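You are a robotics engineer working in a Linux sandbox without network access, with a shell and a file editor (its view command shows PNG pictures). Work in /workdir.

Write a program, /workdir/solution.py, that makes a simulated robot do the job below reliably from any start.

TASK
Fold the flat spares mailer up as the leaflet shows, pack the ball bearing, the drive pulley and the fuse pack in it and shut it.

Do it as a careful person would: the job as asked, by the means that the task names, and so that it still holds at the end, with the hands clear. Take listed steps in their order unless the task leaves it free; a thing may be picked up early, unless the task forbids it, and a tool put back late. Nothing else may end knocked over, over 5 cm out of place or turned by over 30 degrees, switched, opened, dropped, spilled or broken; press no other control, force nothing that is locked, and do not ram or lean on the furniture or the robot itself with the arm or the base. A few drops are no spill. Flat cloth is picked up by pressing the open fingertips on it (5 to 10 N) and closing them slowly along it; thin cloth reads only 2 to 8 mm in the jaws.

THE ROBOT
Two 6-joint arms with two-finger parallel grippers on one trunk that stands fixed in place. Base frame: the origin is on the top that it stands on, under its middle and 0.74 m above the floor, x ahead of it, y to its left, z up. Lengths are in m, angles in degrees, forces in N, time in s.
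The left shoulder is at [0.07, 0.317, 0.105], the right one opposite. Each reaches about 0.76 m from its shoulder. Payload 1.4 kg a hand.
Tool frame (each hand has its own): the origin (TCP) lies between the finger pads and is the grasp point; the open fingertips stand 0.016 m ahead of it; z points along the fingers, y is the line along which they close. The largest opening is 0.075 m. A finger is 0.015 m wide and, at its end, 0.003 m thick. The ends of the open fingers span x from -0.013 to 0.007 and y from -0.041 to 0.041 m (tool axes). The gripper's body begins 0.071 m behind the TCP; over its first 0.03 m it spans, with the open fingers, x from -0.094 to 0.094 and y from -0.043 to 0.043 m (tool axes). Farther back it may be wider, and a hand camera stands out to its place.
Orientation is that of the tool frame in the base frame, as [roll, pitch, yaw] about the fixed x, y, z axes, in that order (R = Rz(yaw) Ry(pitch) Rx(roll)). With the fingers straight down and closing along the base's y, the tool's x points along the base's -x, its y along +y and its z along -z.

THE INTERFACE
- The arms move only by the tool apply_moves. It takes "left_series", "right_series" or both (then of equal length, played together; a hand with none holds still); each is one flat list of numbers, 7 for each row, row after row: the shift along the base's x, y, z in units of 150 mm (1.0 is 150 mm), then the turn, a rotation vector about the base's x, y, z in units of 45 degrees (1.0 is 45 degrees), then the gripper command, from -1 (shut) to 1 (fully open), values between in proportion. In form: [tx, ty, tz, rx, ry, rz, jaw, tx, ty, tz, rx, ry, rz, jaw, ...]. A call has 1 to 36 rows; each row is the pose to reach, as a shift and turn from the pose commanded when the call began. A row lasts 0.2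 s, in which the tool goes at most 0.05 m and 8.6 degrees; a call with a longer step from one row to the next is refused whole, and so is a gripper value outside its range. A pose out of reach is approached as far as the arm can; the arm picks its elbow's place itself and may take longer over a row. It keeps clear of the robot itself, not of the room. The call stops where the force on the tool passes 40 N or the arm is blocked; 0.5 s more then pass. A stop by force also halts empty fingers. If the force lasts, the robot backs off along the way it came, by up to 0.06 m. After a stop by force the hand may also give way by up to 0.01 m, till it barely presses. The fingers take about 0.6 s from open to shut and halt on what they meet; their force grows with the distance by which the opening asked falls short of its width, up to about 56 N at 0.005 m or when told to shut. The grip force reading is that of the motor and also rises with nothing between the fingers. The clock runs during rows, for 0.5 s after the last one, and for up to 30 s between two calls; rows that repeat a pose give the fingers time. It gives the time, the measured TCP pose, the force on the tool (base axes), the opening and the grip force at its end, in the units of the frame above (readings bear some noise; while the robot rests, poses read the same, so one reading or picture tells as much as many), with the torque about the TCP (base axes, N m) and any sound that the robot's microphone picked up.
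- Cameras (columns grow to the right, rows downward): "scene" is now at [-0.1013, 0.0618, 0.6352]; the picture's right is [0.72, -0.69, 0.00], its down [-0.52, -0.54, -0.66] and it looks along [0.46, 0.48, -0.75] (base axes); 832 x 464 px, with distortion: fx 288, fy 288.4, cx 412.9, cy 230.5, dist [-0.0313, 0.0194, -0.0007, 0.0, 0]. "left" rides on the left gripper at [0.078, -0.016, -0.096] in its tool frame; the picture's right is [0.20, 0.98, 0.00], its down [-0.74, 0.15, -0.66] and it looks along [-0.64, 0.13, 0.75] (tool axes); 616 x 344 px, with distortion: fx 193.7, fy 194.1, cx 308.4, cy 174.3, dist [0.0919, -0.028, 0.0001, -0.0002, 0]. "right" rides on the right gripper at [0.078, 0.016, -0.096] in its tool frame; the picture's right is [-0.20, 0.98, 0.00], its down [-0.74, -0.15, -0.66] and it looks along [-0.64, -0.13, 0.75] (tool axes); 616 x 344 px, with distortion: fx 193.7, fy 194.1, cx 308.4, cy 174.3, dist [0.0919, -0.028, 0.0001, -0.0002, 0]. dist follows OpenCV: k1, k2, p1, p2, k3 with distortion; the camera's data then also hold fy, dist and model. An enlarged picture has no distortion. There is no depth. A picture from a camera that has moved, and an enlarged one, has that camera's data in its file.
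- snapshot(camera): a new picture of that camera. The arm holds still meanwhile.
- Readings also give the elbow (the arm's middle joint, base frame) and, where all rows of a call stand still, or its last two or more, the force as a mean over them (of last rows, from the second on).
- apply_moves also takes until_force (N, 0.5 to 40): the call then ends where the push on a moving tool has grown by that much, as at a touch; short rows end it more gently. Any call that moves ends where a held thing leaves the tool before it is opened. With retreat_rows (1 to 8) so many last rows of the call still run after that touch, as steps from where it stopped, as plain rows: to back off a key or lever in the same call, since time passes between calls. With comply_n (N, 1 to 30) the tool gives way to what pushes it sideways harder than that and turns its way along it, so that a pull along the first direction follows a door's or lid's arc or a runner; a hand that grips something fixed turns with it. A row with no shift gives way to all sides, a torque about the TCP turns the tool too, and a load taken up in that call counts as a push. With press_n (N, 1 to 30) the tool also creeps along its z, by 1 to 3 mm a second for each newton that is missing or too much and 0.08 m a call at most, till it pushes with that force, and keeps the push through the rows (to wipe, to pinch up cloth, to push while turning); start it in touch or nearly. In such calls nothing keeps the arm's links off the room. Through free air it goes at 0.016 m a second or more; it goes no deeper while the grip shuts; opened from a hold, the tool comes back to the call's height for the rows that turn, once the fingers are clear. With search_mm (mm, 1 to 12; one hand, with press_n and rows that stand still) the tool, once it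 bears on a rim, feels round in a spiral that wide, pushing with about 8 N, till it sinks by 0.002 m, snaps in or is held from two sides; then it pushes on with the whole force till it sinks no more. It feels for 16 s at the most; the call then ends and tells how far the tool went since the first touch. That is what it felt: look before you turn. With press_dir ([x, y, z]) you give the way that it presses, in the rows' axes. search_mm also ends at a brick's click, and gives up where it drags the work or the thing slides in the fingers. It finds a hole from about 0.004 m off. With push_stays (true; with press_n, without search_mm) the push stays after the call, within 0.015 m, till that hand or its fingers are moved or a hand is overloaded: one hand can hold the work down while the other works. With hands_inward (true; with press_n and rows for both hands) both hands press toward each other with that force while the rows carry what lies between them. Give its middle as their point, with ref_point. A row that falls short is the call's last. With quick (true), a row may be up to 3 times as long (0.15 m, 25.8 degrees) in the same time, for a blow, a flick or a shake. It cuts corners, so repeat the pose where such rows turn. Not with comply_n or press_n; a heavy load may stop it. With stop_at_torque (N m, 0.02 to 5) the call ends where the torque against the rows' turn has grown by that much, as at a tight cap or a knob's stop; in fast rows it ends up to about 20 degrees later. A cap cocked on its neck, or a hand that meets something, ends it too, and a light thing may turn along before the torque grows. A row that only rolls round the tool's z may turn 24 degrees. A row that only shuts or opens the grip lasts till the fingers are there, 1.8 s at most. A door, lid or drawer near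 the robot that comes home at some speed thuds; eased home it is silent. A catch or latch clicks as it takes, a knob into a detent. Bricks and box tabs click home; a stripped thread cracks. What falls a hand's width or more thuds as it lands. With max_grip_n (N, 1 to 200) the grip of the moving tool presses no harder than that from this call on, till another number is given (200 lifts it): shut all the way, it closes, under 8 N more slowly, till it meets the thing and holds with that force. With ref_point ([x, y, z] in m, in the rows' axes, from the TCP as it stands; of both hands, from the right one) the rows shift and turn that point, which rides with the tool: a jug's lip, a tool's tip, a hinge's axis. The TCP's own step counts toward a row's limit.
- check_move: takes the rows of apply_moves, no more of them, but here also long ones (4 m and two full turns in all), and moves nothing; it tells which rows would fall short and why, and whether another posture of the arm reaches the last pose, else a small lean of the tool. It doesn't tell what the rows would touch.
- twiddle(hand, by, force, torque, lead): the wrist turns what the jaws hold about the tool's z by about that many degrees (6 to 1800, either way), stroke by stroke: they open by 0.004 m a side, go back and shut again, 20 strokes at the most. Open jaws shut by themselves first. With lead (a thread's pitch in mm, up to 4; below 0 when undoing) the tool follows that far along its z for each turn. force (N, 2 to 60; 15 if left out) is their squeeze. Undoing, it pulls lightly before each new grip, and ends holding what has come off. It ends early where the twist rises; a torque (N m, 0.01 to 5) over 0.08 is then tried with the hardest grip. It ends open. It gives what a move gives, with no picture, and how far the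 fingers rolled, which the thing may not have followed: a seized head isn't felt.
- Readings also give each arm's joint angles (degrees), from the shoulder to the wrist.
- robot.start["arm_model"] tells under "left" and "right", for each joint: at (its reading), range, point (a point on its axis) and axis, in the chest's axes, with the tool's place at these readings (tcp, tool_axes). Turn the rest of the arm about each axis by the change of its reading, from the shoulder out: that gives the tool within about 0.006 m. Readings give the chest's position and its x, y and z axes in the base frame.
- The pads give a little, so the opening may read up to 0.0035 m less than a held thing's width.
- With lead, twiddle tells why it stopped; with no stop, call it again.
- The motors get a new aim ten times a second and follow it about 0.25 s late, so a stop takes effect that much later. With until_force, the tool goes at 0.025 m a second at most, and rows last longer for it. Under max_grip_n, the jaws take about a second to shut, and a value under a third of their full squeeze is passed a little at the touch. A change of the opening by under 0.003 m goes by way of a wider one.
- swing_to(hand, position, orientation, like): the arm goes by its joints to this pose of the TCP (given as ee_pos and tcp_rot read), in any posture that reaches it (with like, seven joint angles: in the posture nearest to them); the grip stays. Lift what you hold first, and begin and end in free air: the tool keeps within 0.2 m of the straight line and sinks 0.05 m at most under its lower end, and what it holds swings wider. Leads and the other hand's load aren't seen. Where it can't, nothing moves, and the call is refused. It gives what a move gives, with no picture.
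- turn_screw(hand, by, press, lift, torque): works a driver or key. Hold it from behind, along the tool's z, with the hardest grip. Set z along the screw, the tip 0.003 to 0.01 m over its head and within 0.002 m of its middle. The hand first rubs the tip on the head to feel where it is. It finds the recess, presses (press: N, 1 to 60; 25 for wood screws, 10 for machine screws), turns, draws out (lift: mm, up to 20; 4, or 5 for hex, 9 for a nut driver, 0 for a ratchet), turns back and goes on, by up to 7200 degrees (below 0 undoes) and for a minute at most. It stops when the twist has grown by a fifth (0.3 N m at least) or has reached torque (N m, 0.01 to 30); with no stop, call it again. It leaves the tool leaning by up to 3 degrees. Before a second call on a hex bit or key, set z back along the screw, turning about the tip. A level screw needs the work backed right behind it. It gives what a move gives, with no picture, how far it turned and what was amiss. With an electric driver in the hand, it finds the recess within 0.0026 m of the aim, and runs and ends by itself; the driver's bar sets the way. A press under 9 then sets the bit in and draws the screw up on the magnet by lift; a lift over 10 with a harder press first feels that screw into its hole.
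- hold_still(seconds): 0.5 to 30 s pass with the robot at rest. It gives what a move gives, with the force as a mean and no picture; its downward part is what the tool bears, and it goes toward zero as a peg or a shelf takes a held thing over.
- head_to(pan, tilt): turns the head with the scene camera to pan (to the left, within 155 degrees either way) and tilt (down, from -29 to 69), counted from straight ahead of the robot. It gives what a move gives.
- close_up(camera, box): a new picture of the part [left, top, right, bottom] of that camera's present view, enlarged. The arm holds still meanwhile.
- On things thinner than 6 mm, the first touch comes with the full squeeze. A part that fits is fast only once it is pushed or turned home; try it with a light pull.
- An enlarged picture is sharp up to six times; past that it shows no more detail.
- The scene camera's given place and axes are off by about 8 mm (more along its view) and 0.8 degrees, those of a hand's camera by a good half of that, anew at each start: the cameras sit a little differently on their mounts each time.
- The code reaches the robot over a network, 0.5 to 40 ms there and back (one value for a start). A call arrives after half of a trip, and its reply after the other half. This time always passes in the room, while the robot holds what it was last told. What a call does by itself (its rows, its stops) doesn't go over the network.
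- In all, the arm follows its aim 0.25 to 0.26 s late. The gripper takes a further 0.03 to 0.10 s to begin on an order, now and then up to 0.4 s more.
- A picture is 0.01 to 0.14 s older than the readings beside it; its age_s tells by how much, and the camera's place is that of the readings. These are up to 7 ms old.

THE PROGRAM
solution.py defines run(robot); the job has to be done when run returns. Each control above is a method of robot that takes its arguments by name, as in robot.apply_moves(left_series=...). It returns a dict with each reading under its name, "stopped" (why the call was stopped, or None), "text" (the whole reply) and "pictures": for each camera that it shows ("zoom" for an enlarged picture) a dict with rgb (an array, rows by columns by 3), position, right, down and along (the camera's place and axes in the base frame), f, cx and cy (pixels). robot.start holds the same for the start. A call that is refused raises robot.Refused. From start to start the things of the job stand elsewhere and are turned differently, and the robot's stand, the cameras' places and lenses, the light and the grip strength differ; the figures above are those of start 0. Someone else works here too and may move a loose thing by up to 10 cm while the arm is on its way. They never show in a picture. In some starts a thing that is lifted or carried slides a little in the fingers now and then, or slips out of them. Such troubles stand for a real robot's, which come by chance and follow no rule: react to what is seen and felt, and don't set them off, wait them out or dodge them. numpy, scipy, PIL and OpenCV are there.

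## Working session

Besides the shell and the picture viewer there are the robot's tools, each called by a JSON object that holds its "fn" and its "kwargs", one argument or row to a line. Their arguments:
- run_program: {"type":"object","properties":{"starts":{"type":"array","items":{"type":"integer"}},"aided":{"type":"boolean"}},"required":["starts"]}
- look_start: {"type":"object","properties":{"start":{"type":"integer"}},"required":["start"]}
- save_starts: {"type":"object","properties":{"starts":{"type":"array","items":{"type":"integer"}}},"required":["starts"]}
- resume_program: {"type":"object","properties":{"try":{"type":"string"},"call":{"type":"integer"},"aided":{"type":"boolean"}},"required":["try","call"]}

Start 0 reads:
clock: 0.0
left_ee_pos: [0.1586, 0.5381, 0.1247]
left_tcp_rot: [-179.6, -0.9, -179.4]
left_force: [1.0, -0.4, -0.5]
left_moment: [0.0, -0.02, 0.0]
left_opening: 0.0751
left_grip_force: 0.0
left_joint angles: [-58.8, 2.0, 0.0, 102.8, 76.0, 90.5, -58.2]
left_elbow: [0.0749, 0.3249, 0.3691]
right_ee_pos: [0.3978, -0.2943, 0.127]
right_tcp_rot: [179.4, -0.1, 179.8]
right_force: [-1.1, 0.0, -0.8]
right_moment: [0.02, -0.01, 0.02]
right_opening: 0.0751
right_grip_force: 0.1
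right_joint angles: [0.6, 24.9, 0.0, 73.8, 81.5, 89.4, 0.8]
right_elbow: [0.191, -0.2989, 0.345]
chest position: [0.0002, 0.0, 0.1051]
chest axes: [[1.0, 0.0, 0.0], [0.0, 1.0, 0.0], [0.0, 0.0, 1.0]]
head pan, tilt: [46.5, 48.6]
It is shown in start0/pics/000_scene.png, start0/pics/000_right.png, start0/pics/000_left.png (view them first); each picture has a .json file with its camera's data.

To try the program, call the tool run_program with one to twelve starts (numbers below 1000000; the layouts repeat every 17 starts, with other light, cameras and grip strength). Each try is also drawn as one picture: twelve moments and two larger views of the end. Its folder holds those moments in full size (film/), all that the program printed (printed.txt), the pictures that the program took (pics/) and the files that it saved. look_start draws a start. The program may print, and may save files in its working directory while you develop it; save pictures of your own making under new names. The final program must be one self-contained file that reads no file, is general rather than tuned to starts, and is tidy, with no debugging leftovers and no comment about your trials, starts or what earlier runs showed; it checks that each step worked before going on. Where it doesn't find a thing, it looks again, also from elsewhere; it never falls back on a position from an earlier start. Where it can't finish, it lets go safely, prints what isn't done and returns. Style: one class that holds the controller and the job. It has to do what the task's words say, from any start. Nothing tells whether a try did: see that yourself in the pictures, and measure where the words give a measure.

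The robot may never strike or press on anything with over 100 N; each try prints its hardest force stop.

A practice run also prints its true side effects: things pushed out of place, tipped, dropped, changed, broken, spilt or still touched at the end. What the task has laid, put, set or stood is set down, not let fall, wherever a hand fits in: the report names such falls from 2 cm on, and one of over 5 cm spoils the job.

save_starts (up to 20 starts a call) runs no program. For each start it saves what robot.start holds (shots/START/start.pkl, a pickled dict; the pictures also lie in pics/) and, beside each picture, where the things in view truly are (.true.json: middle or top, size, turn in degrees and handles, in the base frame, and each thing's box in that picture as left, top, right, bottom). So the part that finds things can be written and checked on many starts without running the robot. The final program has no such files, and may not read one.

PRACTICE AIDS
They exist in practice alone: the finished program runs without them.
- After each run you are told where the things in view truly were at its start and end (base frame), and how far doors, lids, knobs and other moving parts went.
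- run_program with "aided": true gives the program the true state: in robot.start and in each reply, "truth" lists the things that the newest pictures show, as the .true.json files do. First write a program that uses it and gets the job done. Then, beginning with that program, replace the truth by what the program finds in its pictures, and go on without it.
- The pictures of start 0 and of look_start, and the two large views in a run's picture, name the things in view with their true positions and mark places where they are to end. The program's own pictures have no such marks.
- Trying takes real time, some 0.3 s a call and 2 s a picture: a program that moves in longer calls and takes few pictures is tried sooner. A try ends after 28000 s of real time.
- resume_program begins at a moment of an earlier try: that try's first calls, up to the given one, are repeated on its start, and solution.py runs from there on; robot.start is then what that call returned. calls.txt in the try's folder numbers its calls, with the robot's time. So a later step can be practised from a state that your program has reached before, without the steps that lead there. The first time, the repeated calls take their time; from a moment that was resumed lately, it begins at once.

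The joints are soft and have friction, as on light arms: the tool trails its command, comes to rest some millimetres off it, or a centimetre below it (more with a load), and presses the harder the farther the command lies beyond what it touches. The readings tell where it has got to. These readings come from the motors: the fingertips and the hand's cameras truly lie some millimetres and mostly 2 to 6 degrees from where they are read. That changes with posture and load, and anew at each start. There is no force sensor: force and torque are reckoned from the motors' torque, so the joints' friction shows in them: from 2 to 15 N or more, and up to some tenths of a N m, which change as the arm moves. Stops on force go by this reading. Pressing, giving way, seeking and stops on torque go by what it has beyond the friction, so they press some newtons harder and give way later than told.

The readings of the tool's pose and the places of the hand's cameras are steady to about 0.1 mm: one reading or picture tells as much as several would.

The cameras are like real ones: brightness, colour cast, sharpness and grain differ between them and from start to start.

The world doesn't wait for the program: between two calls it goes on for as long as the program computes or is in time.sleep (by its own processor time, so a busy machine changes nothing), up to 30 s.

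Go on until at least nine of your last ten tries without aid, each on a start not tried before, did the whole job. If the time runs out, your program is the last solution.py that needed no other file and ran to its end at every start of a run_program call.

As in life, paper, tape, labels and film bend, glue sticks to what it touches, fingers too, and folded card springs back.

```bash
cd /workdir && ls -laR . | head -50 && cat start0/pics/*.json
```

```text
.:
total 16
drwxr-xr-x  4 agent agent 4096 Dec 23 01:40 .
drwxr-xr-x 22 root  root  4096 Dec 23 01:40 ..
drwxr-xr-x  2 agent agent 4096 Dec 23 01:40 pics
drwxr-xr-x  3 agent agent 4096 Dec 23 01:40 start0

./pics:
total 8
drwxr-xr-x 2 agent agent 4096 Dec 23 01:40 .
drwxr-xr-x 4 agent agent 4096 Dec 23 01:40 ..

./start0:
total 12
drwxr-xr-x 3 agent agent 4096 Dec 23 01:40 .
drwxr-xr-x 4 agent agent 4096 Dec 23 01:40 ..
drwxr-xr-x 2 agent agent 4096 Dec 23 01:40 pics

./start0/pics:
total 1116
drwxr-xr-x 2 agent agent   4096 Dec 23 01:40 .
drwxr-xr-x 3 agent agent   4096 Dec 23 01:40 ..
-rw-r--r-- 1 agent agent    276 Jan  1  1970 000_left.json
-rw-r--r-- 1 agent agent 301143 Jan  1  1970 000_left.png
-rw-r--r-- 1 agent agent    274 Jan  1  1970 000_right.json
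-rw-r--r-- 1 agent agent 257847 Jan  1  1970 000_right.png
-rw-r--r-- 1 agent agent    274 Jan  1  1970 000_scene.json
-rw-r--r-- 1 agent agent 561006 Jan  1  1970 000_scene.png
{"position": [0.0823, 0.5222, 0.2224], "right": [-0.2127, 0.9771, -0.0051], "down": [0.7475, 0.1661, 0.6432], "along": [0.6293, 0.1329, -0.7657], "f": 193.7, "cx": 308.4, "cy": 174.3, "fy": 194.1, "dist": [0.0919, -0.028, 0.0001, -0.0002, 0], "model": "radial", "age_s": 0.04}{"position": [0.32, -0.2793, 0.224], "right": [0.206, 0.9785, 0.0076], "down": [0.7403, -0.1609, 0.6527], "along": [0.6399, -0.1287, -0.7576], "f": 193.7, "cx": 308.4, "cy": 174.3, "fy": 194.1, "dist": [0.0919, -0.028, 0.0001, -0.0002, 0], "model": "radial", "age_s": 0.034}{"position": [-0.1013, 0.0618, 0.6352], "right": [0.725, -0.6887, 0.0], "down": [-0.5165, -0.5437, -0.6615], "along": [0.4556, 0.4796, -0.7499], "f": 288.0, "cx": 412.9, "cy": 230.5, "fy": 288.4, "dist": [-0.0313, 0.0194, -0.0007, 0.0, 0], "model": "radial", "age_s": 0.025}
```

View /workdir/start0/pics/000_scene.png

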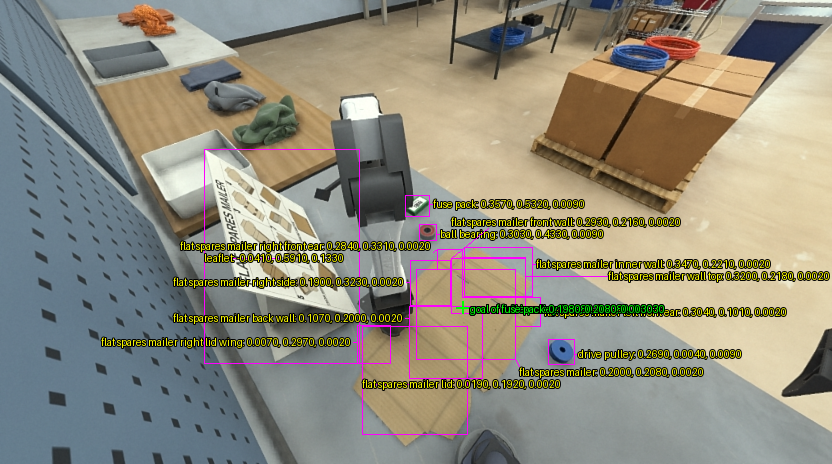

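View /workdir/start0/pics/000_right.png

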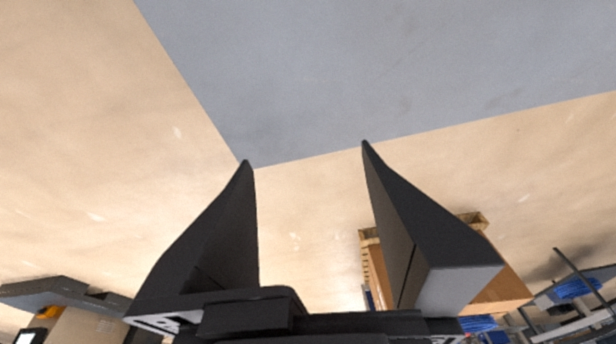

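View /workdir/start0/pics/000_left.png

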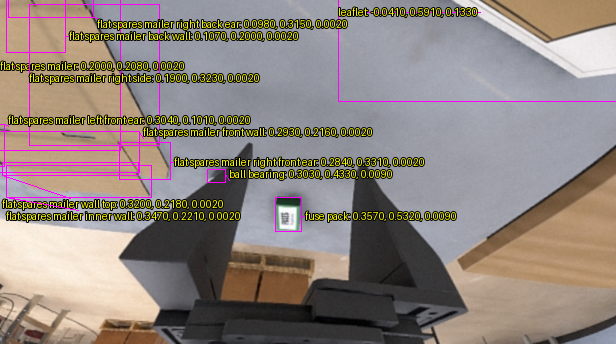

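{"fn": "save_starts", "kwargs": {
  "starts": [0,1,2,3,4,5,6,7,8,9,10,11,12,13,14,15,16]
}}

```text
shots/0: start.pkl, pics/000_scene.true.json, pics/000_right.true.json, pics/000_left.true.json
shots/1: start.pkl, pics/000_scene.true.json, pics/000_right.true.json, pics/000_left.true.json
shots/2: start.pkl, pics/000_scene.true.json, pics/000_right.true.json, pics/000_left.true.json
shots/3: start.pkl, pics/000_scene.true.json, pics/000_right.true.json, pics/000_left.true.json
shots/4: start.pkl, pics/000_scene.true.json, pics/000_right.true.json, pics/000_left.true.json
shots/5: start.pkl, pics/000_scene.true.json, pics/000_right.true.json, pics/000_left.true.json
shots/6: start.pkl, pics/000_scene.true.json, pics/000_right.true.json, pics/000_left.true.json
shots/7: start.pkl, pics/000_scene.true.json, pics/000_right.true.json, pics/000_left.true.json
shots/8: start.pkl, pics/000_scene.true.json, pics/000_right.true.json, pics/000_left.true.json
shots/9: start.pkl, pics/000_scene.true.json, pics/000_right.true.json, pics/000_left.true.json
shots/10: start.pkl, pics/000_scene.true.json, pics/000_right.true.json, pics/000_left.true.json
shots/11: start.pkl, pics/000_scene.true.json, pics/000_right.true.json, pics/000_left.true.json
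shots/12: start.pkl, pics/000_scene.true.json, pics/000_right.true.json, pics/000_left.true.json
shots/13: start.pkl, pics/000_scene.true.json, pics/000_right.true.json, pics/000_left.true.json
shots/14: start.pkl, pics/000_scene.true.json, pics/000_right.true.json, pics/000_left.true.json
shots/15: start.pkl, pics/000_scene.true.json, pics/000_right.true.json, pics/000_left.true.json
shots/16: start.pkl, pics/000_scene.true.json, pics/000_right.true.json, pics/000_left.true.json
```

```bash
cd /workdir && ls -R shots | head -40; nproc; free -g; python3 -c "import numpy, scipy, cv2, PIL; print(numpy.__version__, scipy.__version__, cv2.__version__, PIL.__version__)"; pip list 2>/dev/null | head -80
```

```text
shots:
0
1
10
11
12
13
14
15
16
2
3
4
5
6
7
8
9

shots/0:
pics
start.pkl

shots/0/pics:
000_left.json
000_left.png
000_left.true.json
000_right.json
000_right.png
000_right.true.json
000_scene.json
000_scene.png
000_scene.true.json

shots/1:
pics
start.pkl

shots/1/pics:
000_left.json
2
               total        used        free      shared  buff/cache   available
Mem:               3           0           3           0           0           3
Swap:              0           0           0
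2.3.5 1.16.1 4.12.0 12.3.0
```

```bash
cd /workdir && cat shots/0/pics/000_scene.true.json; python3 -c "
import pickle
d=pickle.load(open('shots/0/start.pkl','rb'))
for k,v in d.items():
    if k=='pictures':
        for c,p in v.items(): print(c,{a:(b if a!='rgb' else b.shape) for a,b in p.items()})
    else: print(k,repr(v))
"
```

```text
{"time_s": 0.0, "things": [{"name": "flat spares mailer", "centre": [0.2, 0.208, 0.002], "size": [0.183, 0.138, 0.003], "yaw": 95.0, "tilt": 0, "foot_top_z": [0.0, 0.003], "box": [416, 269, 515, 359]}, {"name": "ball bearing", "centre": [0.303, 0.433, 0.009], "size": [0.047, 0.047, 0.018], "yaw": 164.0, "tilt": 0, "foot_top_z": [0.0, 0.018], "box": [419, 224, 436, 240]}, {"name": "flat spares mailer inside", "top": [0.198, 0.208, 0.003], "size": [0.156, 0.101], "yaw": 95.0}, {"name": "drive pulley", "centre": [0.269, 0.004, 0.009], "size": [0.044, 0.044, 0.018], "yaw": 158.0, "tilt": 0, "foot_top_z": [0.0, 0.018], "box": [548, 339, 574, 364]}, {"name": "fuse pack", "centre": [0.357, 0.532, 0.009], "size": [0.07, 0.04, 0.018], "yaw": -174.0, "tilt": 0, "foot_top_z": [0.0, 0.018], "box": [405, 195, 429, 216]}, {"name": "leaflet", "centre": [-0.041, 0.591, 0.133], "size": [0.42, 0.193, 0.265], "yaw": 78.0, "tilt": 0, "foot_top_z": [0.0, 0.265], "box": [204, 149, 359, 363]}, {"name": "flat spares mailer right side", "centre": [0.19, 0.323, 0.002], "moves": "turns", "axis": [1.0, 0.09, 0.0], "pivot": [0.192, 0.299, 0.002], "now": 0.0, "shut_open": [90.0, 0.0], "box": [410, 260, 450, 305]}, {"name": "flat spares mailer right back ear", "centre": [0.098, 0.315, 0.002], "handles": [[0.077, 0.309, 0.002]], "moves": "turns", "axis": [-0.09, 1.0, 0.0], "pivot": [0.124, 0.318, 0.002], "now": 0.0, "shut_open": [90.0, 0.0]}, {"name": "flat spares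 mailer right front ear", "centre": [0.284, 0.331, 0.002], "handles": [[0.307, 0.329, 0.002]], "moves": "turns", "axis": [0.09, -1.0, 0.0], "pivot": [0.255, 0.33, 0.002], "now": -0.0, "shut_open": [90.0, 0.0], "box": [437, 249, 462, 269]}, {"name": "flat spares mailer right lid wing", "centre": [0.007, 0.297, 0.002], "handles": [[-0.005, 0.31, 0.002]], "moves": "turns", "axis": [1.0, 0.09, 0.0], "pivot": [0.012, 0.279, 0.002], "now": 0.0, "shut_open": [90.0, 0.0], "box": [357, 325, 390, 363]}, {"name": "flat spares mailer back wall", "centre": [0.107, 0.2, 0.002], "moves": "turns", "axis": [-0.09, 1.0, 0.0], "pivot": [0.131, 0.202, 0.002], "now": -0.0, "shut_open": [90.0, 0.0], "box": [409, 306, 482, 378]}, {"name": "flat spares mailer front wall", "centre": [0.293, 0.216, 0.002], "moves": "turns", "axis": [0.09, -1.0, 0.0], "pivot": [0.269, 0.214, 0.002], "now": -0.0, "shut_open": [90.0, 0.0], "box": [451, 258, 525, 313]}, {"name": "flat spares mailer wall top", "centre": [0.32, 0.218, 0.002], "moves": "turns", "axis": [0.09, -1.0, 0.0], "pivot": [0.317, 0.218, 0.002], "now": -0.0, "shut_open": [90.0, 0.0], "box": [462, 257, 525, 297]}, {"name": "flat spares mailer inner wall", "centre": [0.347, 0.221, 0.002], "handles": [[0.362, 0.222, 0.002]], "moves": "turns", "axis": [0.09, -1.0, 0.0], "pivot": [0.323, 0.219, 0.002], "now": -0.0, "shut_open": [90.0, 0.0], "box": [464, 247, 532, 296]}, {"name": "flat spares mailer lid", "centre": [0.019, 0.192, 0.002], "moves": "turns", "axis": [-0.09, 1.0, 0.0], "pivot": [0.083, 0.198, 0.002], "now": -0.0, "shut_open": [90.0, 0.0], "box": [362, 326, 467, 434]}, {"name": "flat spares mailer left front ear", "centre": [0.304, 0.101, 0.002], "handles": [[0.326, 0.113, 0.002]], "moves": "turns", "axis": [0.09, -1.0, 0.0], "pivot": [0.275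, 0.098, 0.002], "now": -0.0, "shut_open": [90.0, 0.0], "box": [515, 297, 540, 326]}]}stopped None
text 'clock: 0.0\nleft_ee_pos: [0.1586, 0.5381, 0.1247]\nleft_tcp_rot: [-179.6, -0.9, -179.4]\nleft_force: [1.0, -0.4, -0.5]\nleft_moment: [0.0, -0.02, 0.0]\nleft_opening: 0.0751\nleft_grip_force: 0.0\nleft_joint angles: [-58.8, 2.0, 0.0, 102.8, 76.0, 90.5, -58.2]\nleft_elbow: [0.0749, 0.3249, 0.3691]\nright_ee_pos: [0.3978, -0.2943, 0.127]\nright_tcp_rot: [179.4, -0.1, 179.8]\nright_force: [-1.1, 0.0, -0.8]\nright_moment: [0.02, -0.01, 0.02]\nright_opening: 0.0751\nright_grip_force: 0.1\nright_joint angles: [0.6, 24.9, 0.0, 73.8, 81.5, 89.4, 0.8]\nright_elbow: [0.191, -0.2989, 0.345]\nchest position: [0.0002, 0.0, 0.1051]\nchest axes: [[1.0, 0.0, 0.0], [0.0, 1.0, 0.0], [0.0, 0.0, 1.0]]\nhead pan, tilt: [46.5, 48.6]'
clock 0.0
left_ee_pos [0.1586, 0.5381, 0.1247]
left_tcp_rot [-179.6, -0.9, -179.4]
left_force [1.0, -0.4, -0.5]
left_moment [0.0, -0.02, 0.0]
left_opening 0.0751
left_grip_force 0.0
left_joint angles [-58.8, 2.0, 0.0, 102.8, 76.0, 90.5, -58.2]
left_elbow [0.0749, 0.3249, 0.3691]
right_ee_pos [0.3978, -0.2943, 0.127]
right_tcp_rot [179.4, -0.1, 179.8]
right_force [-1.1, 0.0, -0.8]
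right_moment [0.02, -0.01, 0.02]
right_opening 0.0751
right_grip_force 0.1
right_joint angles [0.6, 24.9, 0.0, 73.8, 81.5, 89.4, 0.8]
right_elbow [0.191, -0.2989, 0.345]
chest position [0.0002, 0.0, 0.1051]
chest axes [[1.0, 0.0, 0.0], [0.0, 1.0, 0.0], [0.0, 0.0, 1.0]]
head pan, tilt [46.5, 48.6]
scene {'position': array([-0.1013,  0.0618,  0.6352]), 'right': array([ 0.725 , -0.6887,  0.    ]), 'down': array([-0.5165, -0.5437, -0.6615]), 'along': array([ 0.4556,  0.4796, -0.7499]), 'f': 288.0, 'cx': 412.9, 'cy': 230.5, 'fy': 288.4, 'dist': array([-0.0313,  0.0194, -0.0007,  0.    ,  0.    ]), 'model': 'radial', 'age_s': 0.025, 'rgb': (464, 832, 3)}
right {'position': array([ 0.32  , -0.2793,  0.224 ]), 'right': array([0.206 , 0.9785, 0.0076]), 'down': array([ 0.7403, -0.1609,  0.6527]), 'along': array([ 0.6399, -0.1287, -0.7576]), 'f': 193.7, 'cx': 308.4, 'cy': 174.3, 'fy': 194.1, 'dist': array([ 0.0919, -0.028 ,  0.0001, -0.0002,  0.    ]), 'model': 'radial', 'age_s': 0.034, 'rgb': (344, 616, 3)}
left {'position': array([0.0823, 0.5222, 0.2224]), 'right': array([-0.2127,  0.9771, -0.0051]), 'down': array([0.7475, 0.1661, 0.6432]), 'along': array([ 0.6293,  0.1329, -0.7657]), 'f': 193.7, 'cx': 308.4, 'cy': 174.3, 'fy': 194.1, 'dist': array([ 0.0919, -0.028 ,  0.0001, -0.0002,  0.    ]), 'model': 'radial', 'age_s': 0.04, 'rgb': (344, 616, 3)}
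arm_model {'left': {'at': [-58.8, 1.98, 0.0, 102.79, 76.05, 90.53, -58.25], 'range': [[-148.0, 173.0], [-88.0, 118.0], [0.0, 0.0], [2.0, 175.0], [-88.0, 88.0], [2.0, 178.0], [-118.0, 118.0]], 'point': [[0.06, 0.3, -0.0409], [0.0704, 0.3171, 0.0], [0.0704, 0.3171, 0.0], [0.0751, 0.3249, 0.2639], [0.2057, 0.5406, 0.2594], [0.2256, 0.5735, 0.1848], [0.2046, 0.5395, 0.1501]], 'axis': [[0.0, 0.0, -1.0], [-0.8554, 0.518, 0.0], [0.0, 0.0, 0.0], [-0.8554, 0.518, 0.0], [-0.8554, 0.518, 0.0], [0.5179, 0.8553, -0.0144], [0.0154, 0.0075, 0.9999]], 'slides': [False, False, False, False, False, False, False], 'tcp': [0.1586, 0.5381, 0.0198], 'tool_axes': [[-0.9998, -0.0096, 0.0155], [-0.0097, 0.9999, -0.0074], [-0.0154, -0.0075, -0.9999]]}, 'right': {'at': [0.57, 24.88, 0.0, 73.75, 81.51, 89.43, 0.77], 'range': [[-148.0, 173.0], [-88.0, 118.0], [0.0, 0.0], [2.0, 175.0], [-88.0, 88.0], [2.0, 178.0], [-118.0, 118.0]], 'point': [[0.06, -0.3, -0.0409], [0.08, -0.2998, 0.0], [0.08, -0.2998, 0.0], [0.1911, -0.2987, 0.2395], [0.4423, -0.2961, 0.2621], [0.4816, -0.2958, 0.188], [0.442, -0.2958, 0.1528]], 'axis': [[0.0, 0.0, 1.0], [-0.01, 1.0, 0.0], [0.0, 0.0, 0.0], [-0.01, 1.0, 0.0], [-0.01, 1.0, 0.0], [-0.9999, -0.01, 0.0024], [-0.0025, 0.01, -0.9999]], 'slides': [False, False, False, False, False, False, False], 'tcp': [0.3977, -0.2944, 0.0219], 'tool_axes': [[-1.0, 0.0035, 0.0026], [0.0035, 0.9999, 0.01], [-0.0025, 0.01, -0.9999]]}}
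```

View /workdir/shots/0/pics/000_scene.png

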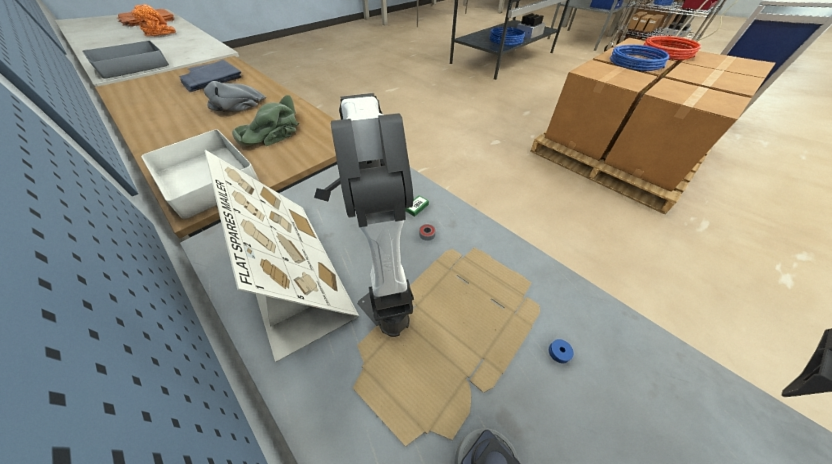

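```bash
cd /workdir && mkdir -p dev view && cat > dev/sheet.py <<'E'
import sys
from PIL import Image, ImageDraw
def sheet(files,out,cols=3,w=640):
    ims=[Image.open(f).convert('RGB') for f in files]
    h=int(w*ims[0].height/ims[0].width)
    rows=(len(ims)+cols-1)//cols
    S=Image.new('RGB',(cols*w,rows*h))
    for i,(im,f) in enumerate(zip(ims,files)):
        im=im.resize((w,h),Image.LANCZOS); ImageDraw.Draw(im).text((3,3),f[-32:],fill=(255,0,0))
        S.paste(im,((i%cols)*w,(i//cols)*h))
    S.save(out)
if __name__=='__main__':
    sheet(sys.argv[4:],sys.argv[1],int(sys.argv[2]),int(sys.argv[3]))
E
python3 dev/sheet.py view/a.png 3 640 $(for i in 0 1 2 3 4 5 6 7 8; do echo shots/$i/pics/000_scene.png; done)
python3 dev/sheet.py view/b.png 3 640 $(for i in 9 10 11 12 13 14 15 16; do echo shots/$i/pics/000_scene.png; done)
python3 - <<'E'
import json,pickle
for s in range(17):
    T={}
    for c in ['scene','left','right']:
        for t in json.load(open(f'/workdir/shots/{s}/pics/000_{c}.true.json'))['things']: T[t['name']]=t
    d=pickle.load(open(f'/workdir/shots/{s}/start.pkl','rb'))
    print(s,'L',d['left_ee_pos'],'R',d['right_ee_pos'],d['head pan, tilt'],d['pictures']['scene']['position'],d['arm_model']['left']['point'][0],d['arm_model']['right']['point'][0],d['chest position'])
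    for n,t in T.items():
        if 'moves' not in t and 'inside' not in n: print('    ',n,t.get('centre',t.get('top')),t.get('size'),t.get('yaw'))
E
```

```text
0 L [0.1586, 0.5381, 0.1247] R [0.3978, -0.2943, 0.127] [46.5, 48.6] [-0.1013  0.0618  0.6352] [0.06, 0.3, -0.0409] [0.06, -0.3, -0.0409] [0.0002, 0.0, 0.1051]
     flat spares mailer [0.2, 0.208, 0.002] [0.183, 0.138, 0.003] 95.0
     ball bearing [0.303, 0.433, 0.009] [0.047, 0.047, 0.018] 164.0
     drive pulley [0.269, 0.004, 0.009] [0.044, 0.044, 0.018] 158.0
     fuse pack [0.357, 0.532, 0.009] [0.07, 0.04, 0.018] -174.0
     leaflet [-0.041, 0.591, 0.133] [0.42, 0.193, 0.265] 78.0
1 L [0.3971, 0.2943, 0.1306] R [0.3977, -0.294, 0.125] [-11.7, 61.6] [-0.0917 -0.0141  0.6175] [0.06, 0.3, -0.0409] [0.06, -0.3, -0.0409] [0.0, 0.0002, 0.1052]
     flat spares mailer [0.145, -0.132, 0.002] [0.183, 0.138, 0.003] 98.0
     ball bearing [0.367, 0.086, 0.009] [0.047, 0.047, 0.018] -63.0
     drive pulley [0.378, -0.23, 0.009] [0.044, 0.044, 0.018] -45.0
     fuse pack [0.344, 0.182, 0.009] [0.07, 0.04, 0.018] -97.0
2 L [0.1875, 0.6291, 0.1119] R [0.3977, -0.295, 0.125] [15.1, 50.6] [-0.0799  0.0216  0.6322] [0.06, 0.3, -0.0409] [0.06, -0.3, -0.0409] [-0.0, -0.0, 0.1049]
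     flat spares mailer [0.254, 0.2, 0.002] [0.183, 0.138, 0.003] 94.0
     ball bearing [0.405, 0.453, 0.009] [0.047, 0.047, 0.018] 162.0
     drive pulley [0.432, -0.058, 0.009] [0.044, 0.044, 0.018] 132.0
     fuse pack [0.292, 0.459, 0.009] [0.07, 0.04, 0.018] -107.0
     leaflet [0.094, 0.65, 0.133] [0.42, 0.193, 0.265] 77.0
3 L [0.3975, 0.2943, 0.1191] R [0.3968, -0.2935, 0.1261] [17.5, 59.7] [-0.091   0.0217  0.6199] [0.06, 0.3, -0.0409] [0.06, -0.3, -0.0409] [-0.0001, 0.0, 0.105]
     flat spares mailer [0.251, -0.016, 0.002] [0.183, 0.138, 0.003] 106.0
     ball bearing [0.285, 0.24, 0.009] [0.047, 0.047, 0.018] 78.0
     drive pulley [0.282, -0.204, 0.009] [0.044, 0.044, 0.018] -61.0
     fuse pack [0.197, 0.356, 0.009] [0.07, 0.04, 0.018] -122.0
4 L [0.3983, 0.2938, 0.1123] R [0.3974, -0.2941, 0.1252] [28.2, 59.6] [-0.0961  0.0342  0.6201] [0.06, 0.3, -0.0409] [0.06, -0.3, -0.0409] [-0.0001, -0.0, 0.1047]
     flat spares mailer [0.258, 0.089, 0.002] [0.183, 0.138, 0.003] -12.0
     ball bearing [0.223, 0.487, 0.009] [0.047, 0.047, 0.018] 112.0
     drive pulley [0.384, -0.153, 0.009] [0.044, 0.044, 0.018] -179.0
     fuse pack [0.193, 0.609, 0.009] [0.07, 0.04, 0.018] 1.0
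5 L [0.1879, 0.629, 0.1116] R [0.3976, -0.2949, 0.1253] [17.9, 58.6] [-0.0898  0.0226  0.6213] [0.06, 0.3, -0.0409] [0.06, -0.3, -0.0409] [-0.0002, -0.0, 0.1052]
     flat spares mailer [0.223, 0.298, 0.002] [0.183, 0.138, 0.003] 98.0
     ball bearing [0.293, 0.485, 0.009] [0.047, 0.047, 0.018] -24.0
     drive pulley [0.34, 0.026, 0.009] [0.044, 0.044, 0.018] 76.0
     fuse pack [0.4, 0.509, 0.009] [0.07, 0.04, 0.018] 132.0
     leaflet [0.048, 0.646, 0.133] [0.42, 0.193, 0.265] 94.0
6 L [0.3967, 0.2941, 0.1162] R [0.3981, -0.2948, 0.1244] [-34.2, 54.1] [-0.0945 -0.0445  0.6273] [0.06, 0.3, -0.0409] [0.06, -0.3, -0.0409] [-0.0001, 0.0003, 0.1051]
     flat spares mailer [0.229, -0.296, 0.002] [0.183, 0.138, 0.003] 169.0
     ball bearing [0.02, -0.149, 0.009] [0.047, 0.047, 0.018] 140.0
     drive pulley [0.343, -0.527, 0.009] [0.044, 0.044, 0.018] 26.0
     fuse pack [0.253, -0.021, 0.009] [0.07, 0.04, 0.018] -166.0
7 L [0.3979, 0.2941, 0.1179] R [0.3979, -0.2944, 0.1252] [21.9, 38.7] [-0.0728  0.0351  0.6507] [0.06, 0.3, -0.0409] [0.06, -0.3, -0.0409] [0.0001, 0.0002, 0.105]
     flat spares mailer [0.305, 0.336, 0.002] [0.183, 0.138, 0.003] 90.0
     ball bearing [0.342, 0.722, 0.009] [0.047, 0.047, 0.018] 133.0
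     drive pulley [0.376, 0.011, 0.009] [0.044, 0.044, 0.018] -78.0
     fuse pack [0.233, 0.538, 0.009] [0.07, 0.04, 0.018] 0.0
8 L [0.188, 0.6293, 0.1117] R [0.3973, -0.2949, 0.1257] [7.6, 61.1] [-0.0892  0.0095  0.6164] [0.06, 0.3, -0.0409] [0.06, -0.3, -0.0409] [-0.0001, -0.0002, 0.105]
     flat spares mailer [0.293, 0.279, 0.002] [0.183, 0.138, 0.003] 105.0
     ball bearing [0.299, 0.454, 0.009] [0.047, 0.047, 0.018] 9.0
     drive pulley [0.297, 0.049, 0.009] [0.044, 0.044, 0.018] -166.0
     fuse pack [0.437, 0.499, 0.009] [0.07, 0.04, 0.018] 85.0
     leaflet [0.051, 0.662, 0.133] [0.42, 0.193, 0.265] 89.0
9 L [0.1874, 0.6298, 0.1125] R [0.398, -0.2955, 0.1246] [25.3, 54.7] [-0.0891  0.0336  0.6265] [0.06, 0.3, -0.0409] [0.06, -0.3, -0.0409] [0.0001, -0.0001, 0.1049]
     flat spares mailer [0.214, 0.222, 0.002] [0.183, 0.138, 0.003] 77.0
     ball bearing [0.241, 0.473, 0.009] [0.047, 0.047, 0.018] -59.0
     drive pulley [0.399, 0.029, 0.009] [0.044, 0.044, 0.018] 111.0
     fuse pack [0.333, 0.463, 0.009] [0.07, 0.04, 0.018] -168.0
     leaflet [-0.007, 0.663, 0.133] [0.42, 0.193, 0.265] 85.0
10 L [0.3976, 0.2937, 0.1274] R [0.3972, -0.2941, 0.1216] [25.4, 64.7] [-0.1007  0.0282  0.6139] [0.06, 0.3, -0.0409] [0.06, -0.3, -0.0409] [-0.0001, -0.0, 0.1049]
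     flat spares mailer [0.318, 0.157, 0.002] [0.183, 0.138, 0.003] 172.0
     ball bearing [0.511, 0.312, 0.009] [0.047, 0.047, 0.018] -86.0
     drive pulley [0.076, -0.081, 0.009] [0.044, 0.044, 0.018] -47.0
     fuse pack [0.422, 0.434, 0.009] [0.07, 0.04, 0.018] -170.0
11 L [0.397, 0.3013, 0.1299] R [0.3973, -0.2935, 0.1283] [-5.6, 55.2] [-0.0832 -0.0072  0.6258] [0.06, 0.3, -0.0409] [0.06, -0.3, -0.0409] [-0.0006, 0.0007, 0.1051]
     flat spares mailer [0.339, 0.046, 0.002] [0.183, 0.138, 0.003] 49.0
     ball bearing [0.626, 0.148, 0.009] [0.047, 0.047, 0.018] -39.0
     drive pulley [0.221, -0.181, 0.009] [0.044, 0.044, 0.018] -166.0
     fuse pack [0.43, 0.354, 0.009] [0.07, 0.04, 0.018] -70.0
12 L [0.3978, 0.294, 0.1199] R [0.3062, -0.2951, 0.1267] [16.3, 66.3] [-0.0993  0.0177  0.612 ] [0.06, 0.3, -0.0409] [0.06, -0.3, -0.0409] [0.0, -0.0, 0.105]
     flat spares mailer [0.16, 0.082, 0.002] [0.183, 0.138, 0.003] -65.0
     ball bearing [0.043, -0.106, 0.009] [0.047, 0.047, 0.018] -71.0
     drive pulley [0.002, 0.481, 0.009] [0.044, 0.044, 0.018] -38.0
     fuse pack [0.145, -0.188, 0.009] [0.07, 0.04, 0.018] -38.0
     leaflet [0.454, -0.246, 0.133] [0.42, 0.193, 0.265] -88.0
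     parts carton [0.487, 0.53, 0.032] [0.075, 0.11, 0.055] -90.0
     parts bin [0.475, 0.53, 0.038] [0.112, 0.17, 0.075] -92.0
13 L [0.3975, 0.2936, 0.1175] R [0.3983, -0.2948, 0.1251] [50.6, 56.9] [-0.1118  0.0586  0.6236] [0.06, 0.3, -0.0409] [0.06, -0.3, -0.0409] [-0.0001, -0.0001, 0.1049]
     flat spares mailer [0.223, 0.242, 0.002] [0.183, 0.138, 0.003] 95.0
     ball bearing [0.364, 0.515, 0.009] [0.047, 0.047, 0.018] -45.0
     drive pulley [0.414, 0.117, 0.009] [0.044, 0.044, 0.018] 46.0
     fuse pack [0.282, 0.604, 0.009] [0.07, 0.04, 0.018] -65.0
14 L [0.3964, 0.294, 0.1139] R [0.399, -0.2942, 0.1247] [40.0, 60.8] [-0.1057  0.0456  0.6185] [0.06, 0.3, -0.0409] [0.06, -0.3, -0.0409] [-0.0002, 0.0, 0.1049]
     flat spares mailer [0.269, 0.29, 0.002] [0.183, 0.138, 0.003] 70.0
     ball bearing [0.242, 0.493, 0.009] [0.047, 0.047, 0.018] 123.0
     drive pulley [0.238, 0.101, 0.009] [0.044, 0.044, 0.018] 144.0
     fuse pack [0.149, 0.597, 0.009] [0.07, 0.04, 0.018] -25.0
15 L [0.3975, 0.294, 0.1205] R [0.3968, -0.2946, 0.1261] [20.6, 57.4] [-0.0896  0.0265  0.6228] [0.06, 0.3, -0.0409] [0.06, -0.3, -0.0409] [0.0, 0.0, 0.105]
     flat spares mailer [0.257, 0.215, 0.002] [0.183, 0.138, 0.003] 20.0
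     ball bearing [0.406, 0.395, 0.009] [0.047, 0.047, 0.018] 0.0
     drive pulley [0.439, 0.276, 0.009] [0.044, 0.044, 0.018] -13.0
     fuse pack [0.351, 0.535, 0.009] [0.07, 0.04, 0.018] -95.0
16 L [0.3976, 0.294, 0.1182] R [0.3979, -0.2946, 0.1249] [17.3, 54.6] [-0.085   0.0234  0.6266] [0.06, 0.3, -0.0409] [0.06, -0.3, -0.0409] [0.0, 0.0001, 0.1049]
     flat spares mailer [0.208, 0.143, 0.002] [0.183, 0.138, 0.003] 60.0
     ball bearing [0.38, 0.452, 0.009] [0.047, 0.047, 0.018] 107.0
     drive pulley [0.392, 0.009, 0.009] [0.044, 0.044, 0.018] -170.0
     fuse pack [0.171, 0.511, 0.009] [0.07, 0.04, 0.018] 73.0
```

View /workdir/view/a.png

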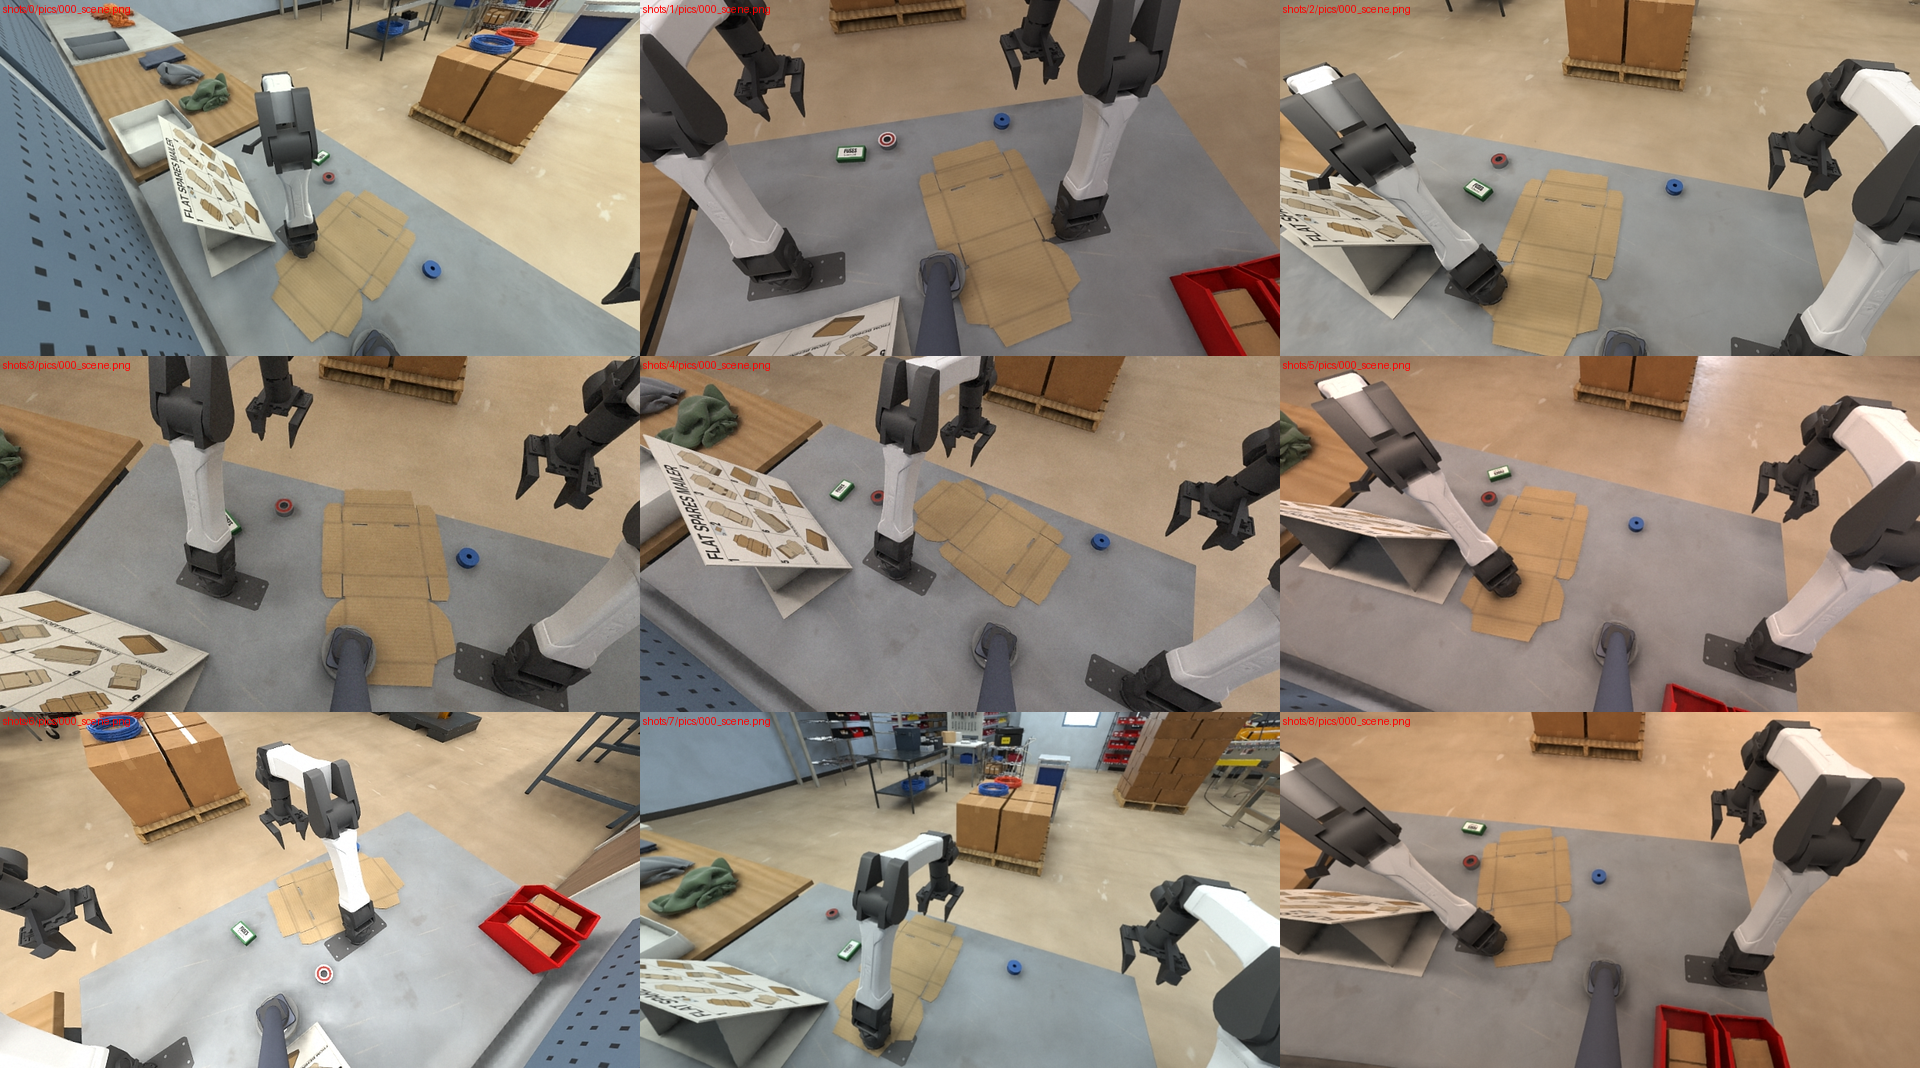

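View /workdir/view/b.png

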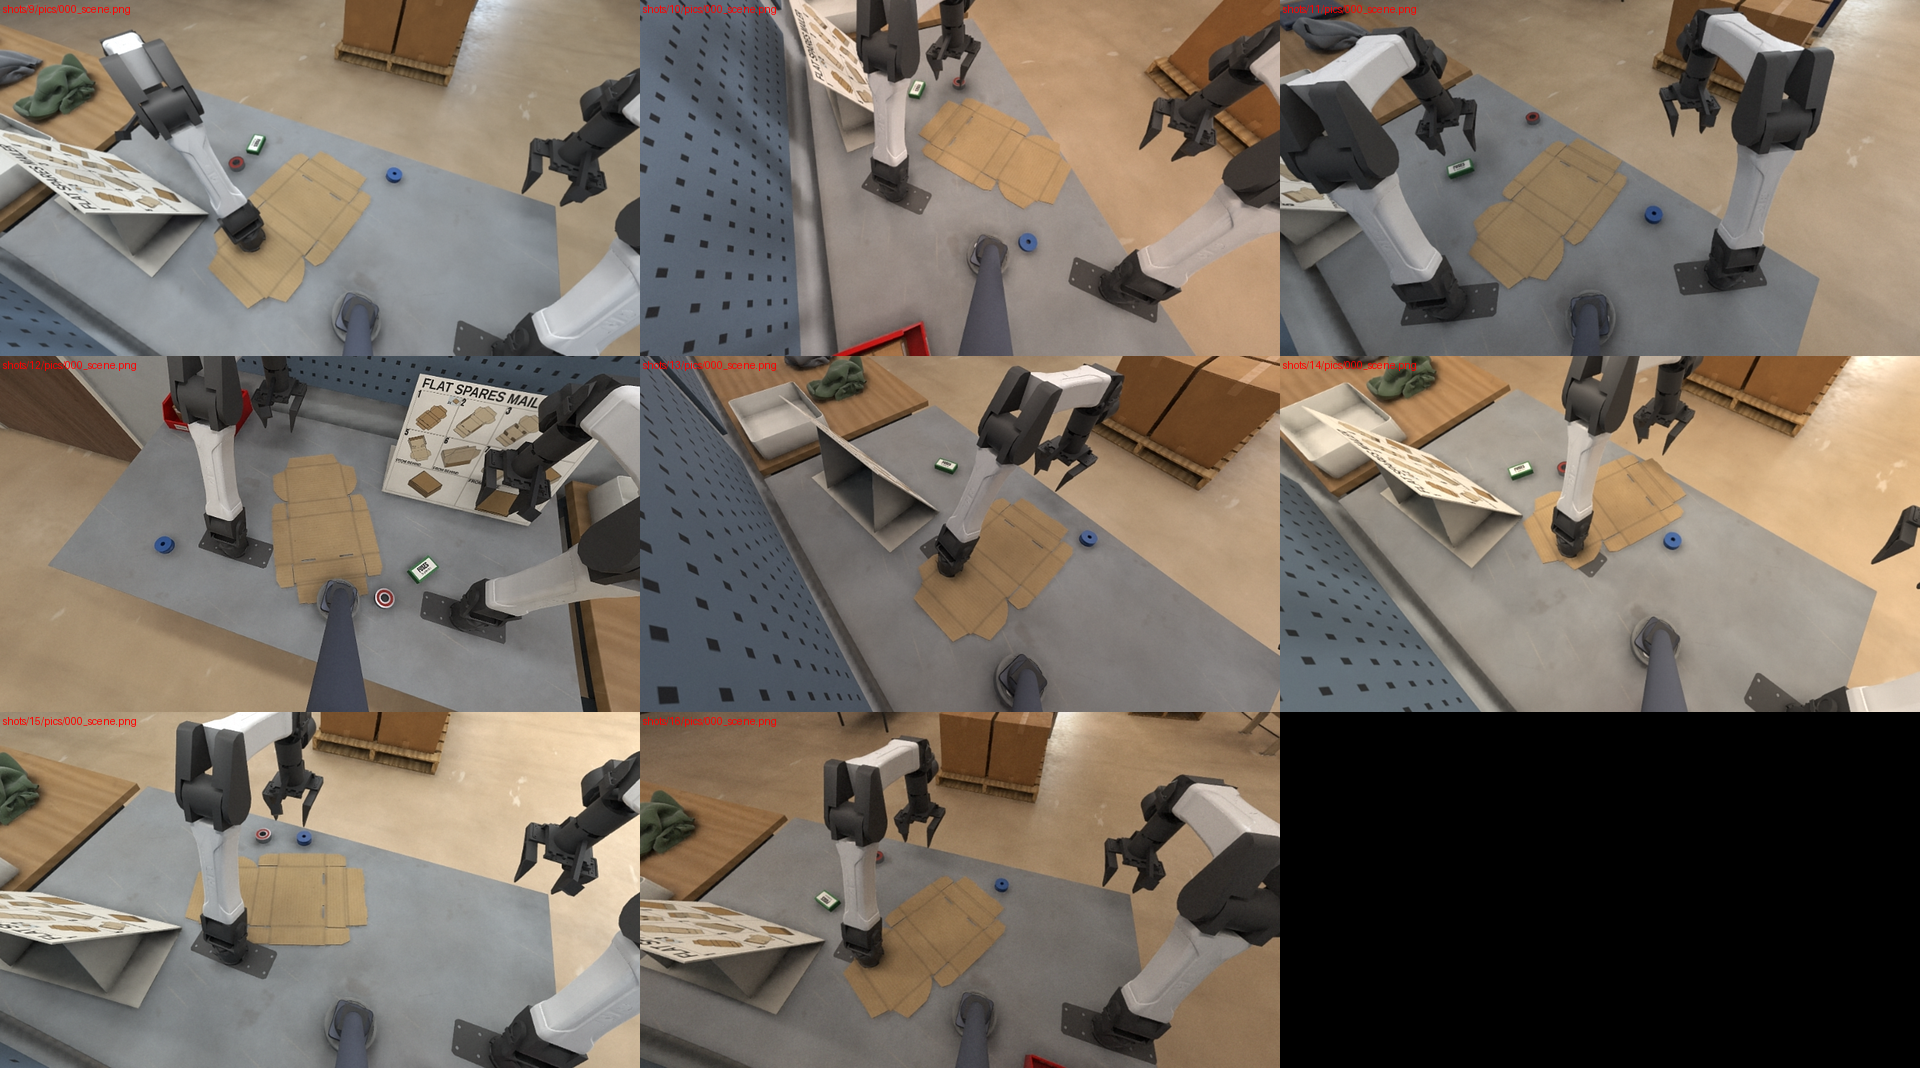

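```bash
cd /workdir && cat > solution.py <<'E'
import numpy as np, json, pickle
def run(robot):
    print(json.dumps(robot.start.get('truth')))
    rows=[];rl=[]
    for i in range(1,11):
        rows+= [-0.1*i/10/0.15, -0.25*i/10/0.15, 0.1*i/10/.15,0,0,0,1]
        rl+= [-0.1*i/10/0.15, 0.2*i/10/0.15, 0.1*i/10/.15,0,0,0,1]
    r=robot.apply_moves(right_series=rows,left_series=rl)
    print(r['text']); print(r.keys(), r['pictures'].keys())
    r=robot.head_to(pan=-24,tilt=40)
    print(r['text']); print(r.keys(), r['pictures'].keys())
    r=robot.close_up(camera='scene',box=[320,160,520,310])
    print(r['text'],{k:v for k,v in r['pictures']['zoom'].items() if k!='rgb'},r['pictures']['zoom']['rgb'].shape)
    for b in ([330,170,420,240],[410,170,500,240],[330,220,420,290],[410,220,500,290]):
        r=robot.close_up(camera='scene',box=b)
    r=robot.head_to(pan=18,tilt=62)
    r=robot.close_up(camera='scene',box=[280,110,560,340])
    print(json.dumps(r.get('truth')))
E
```

```text
(no output)
```

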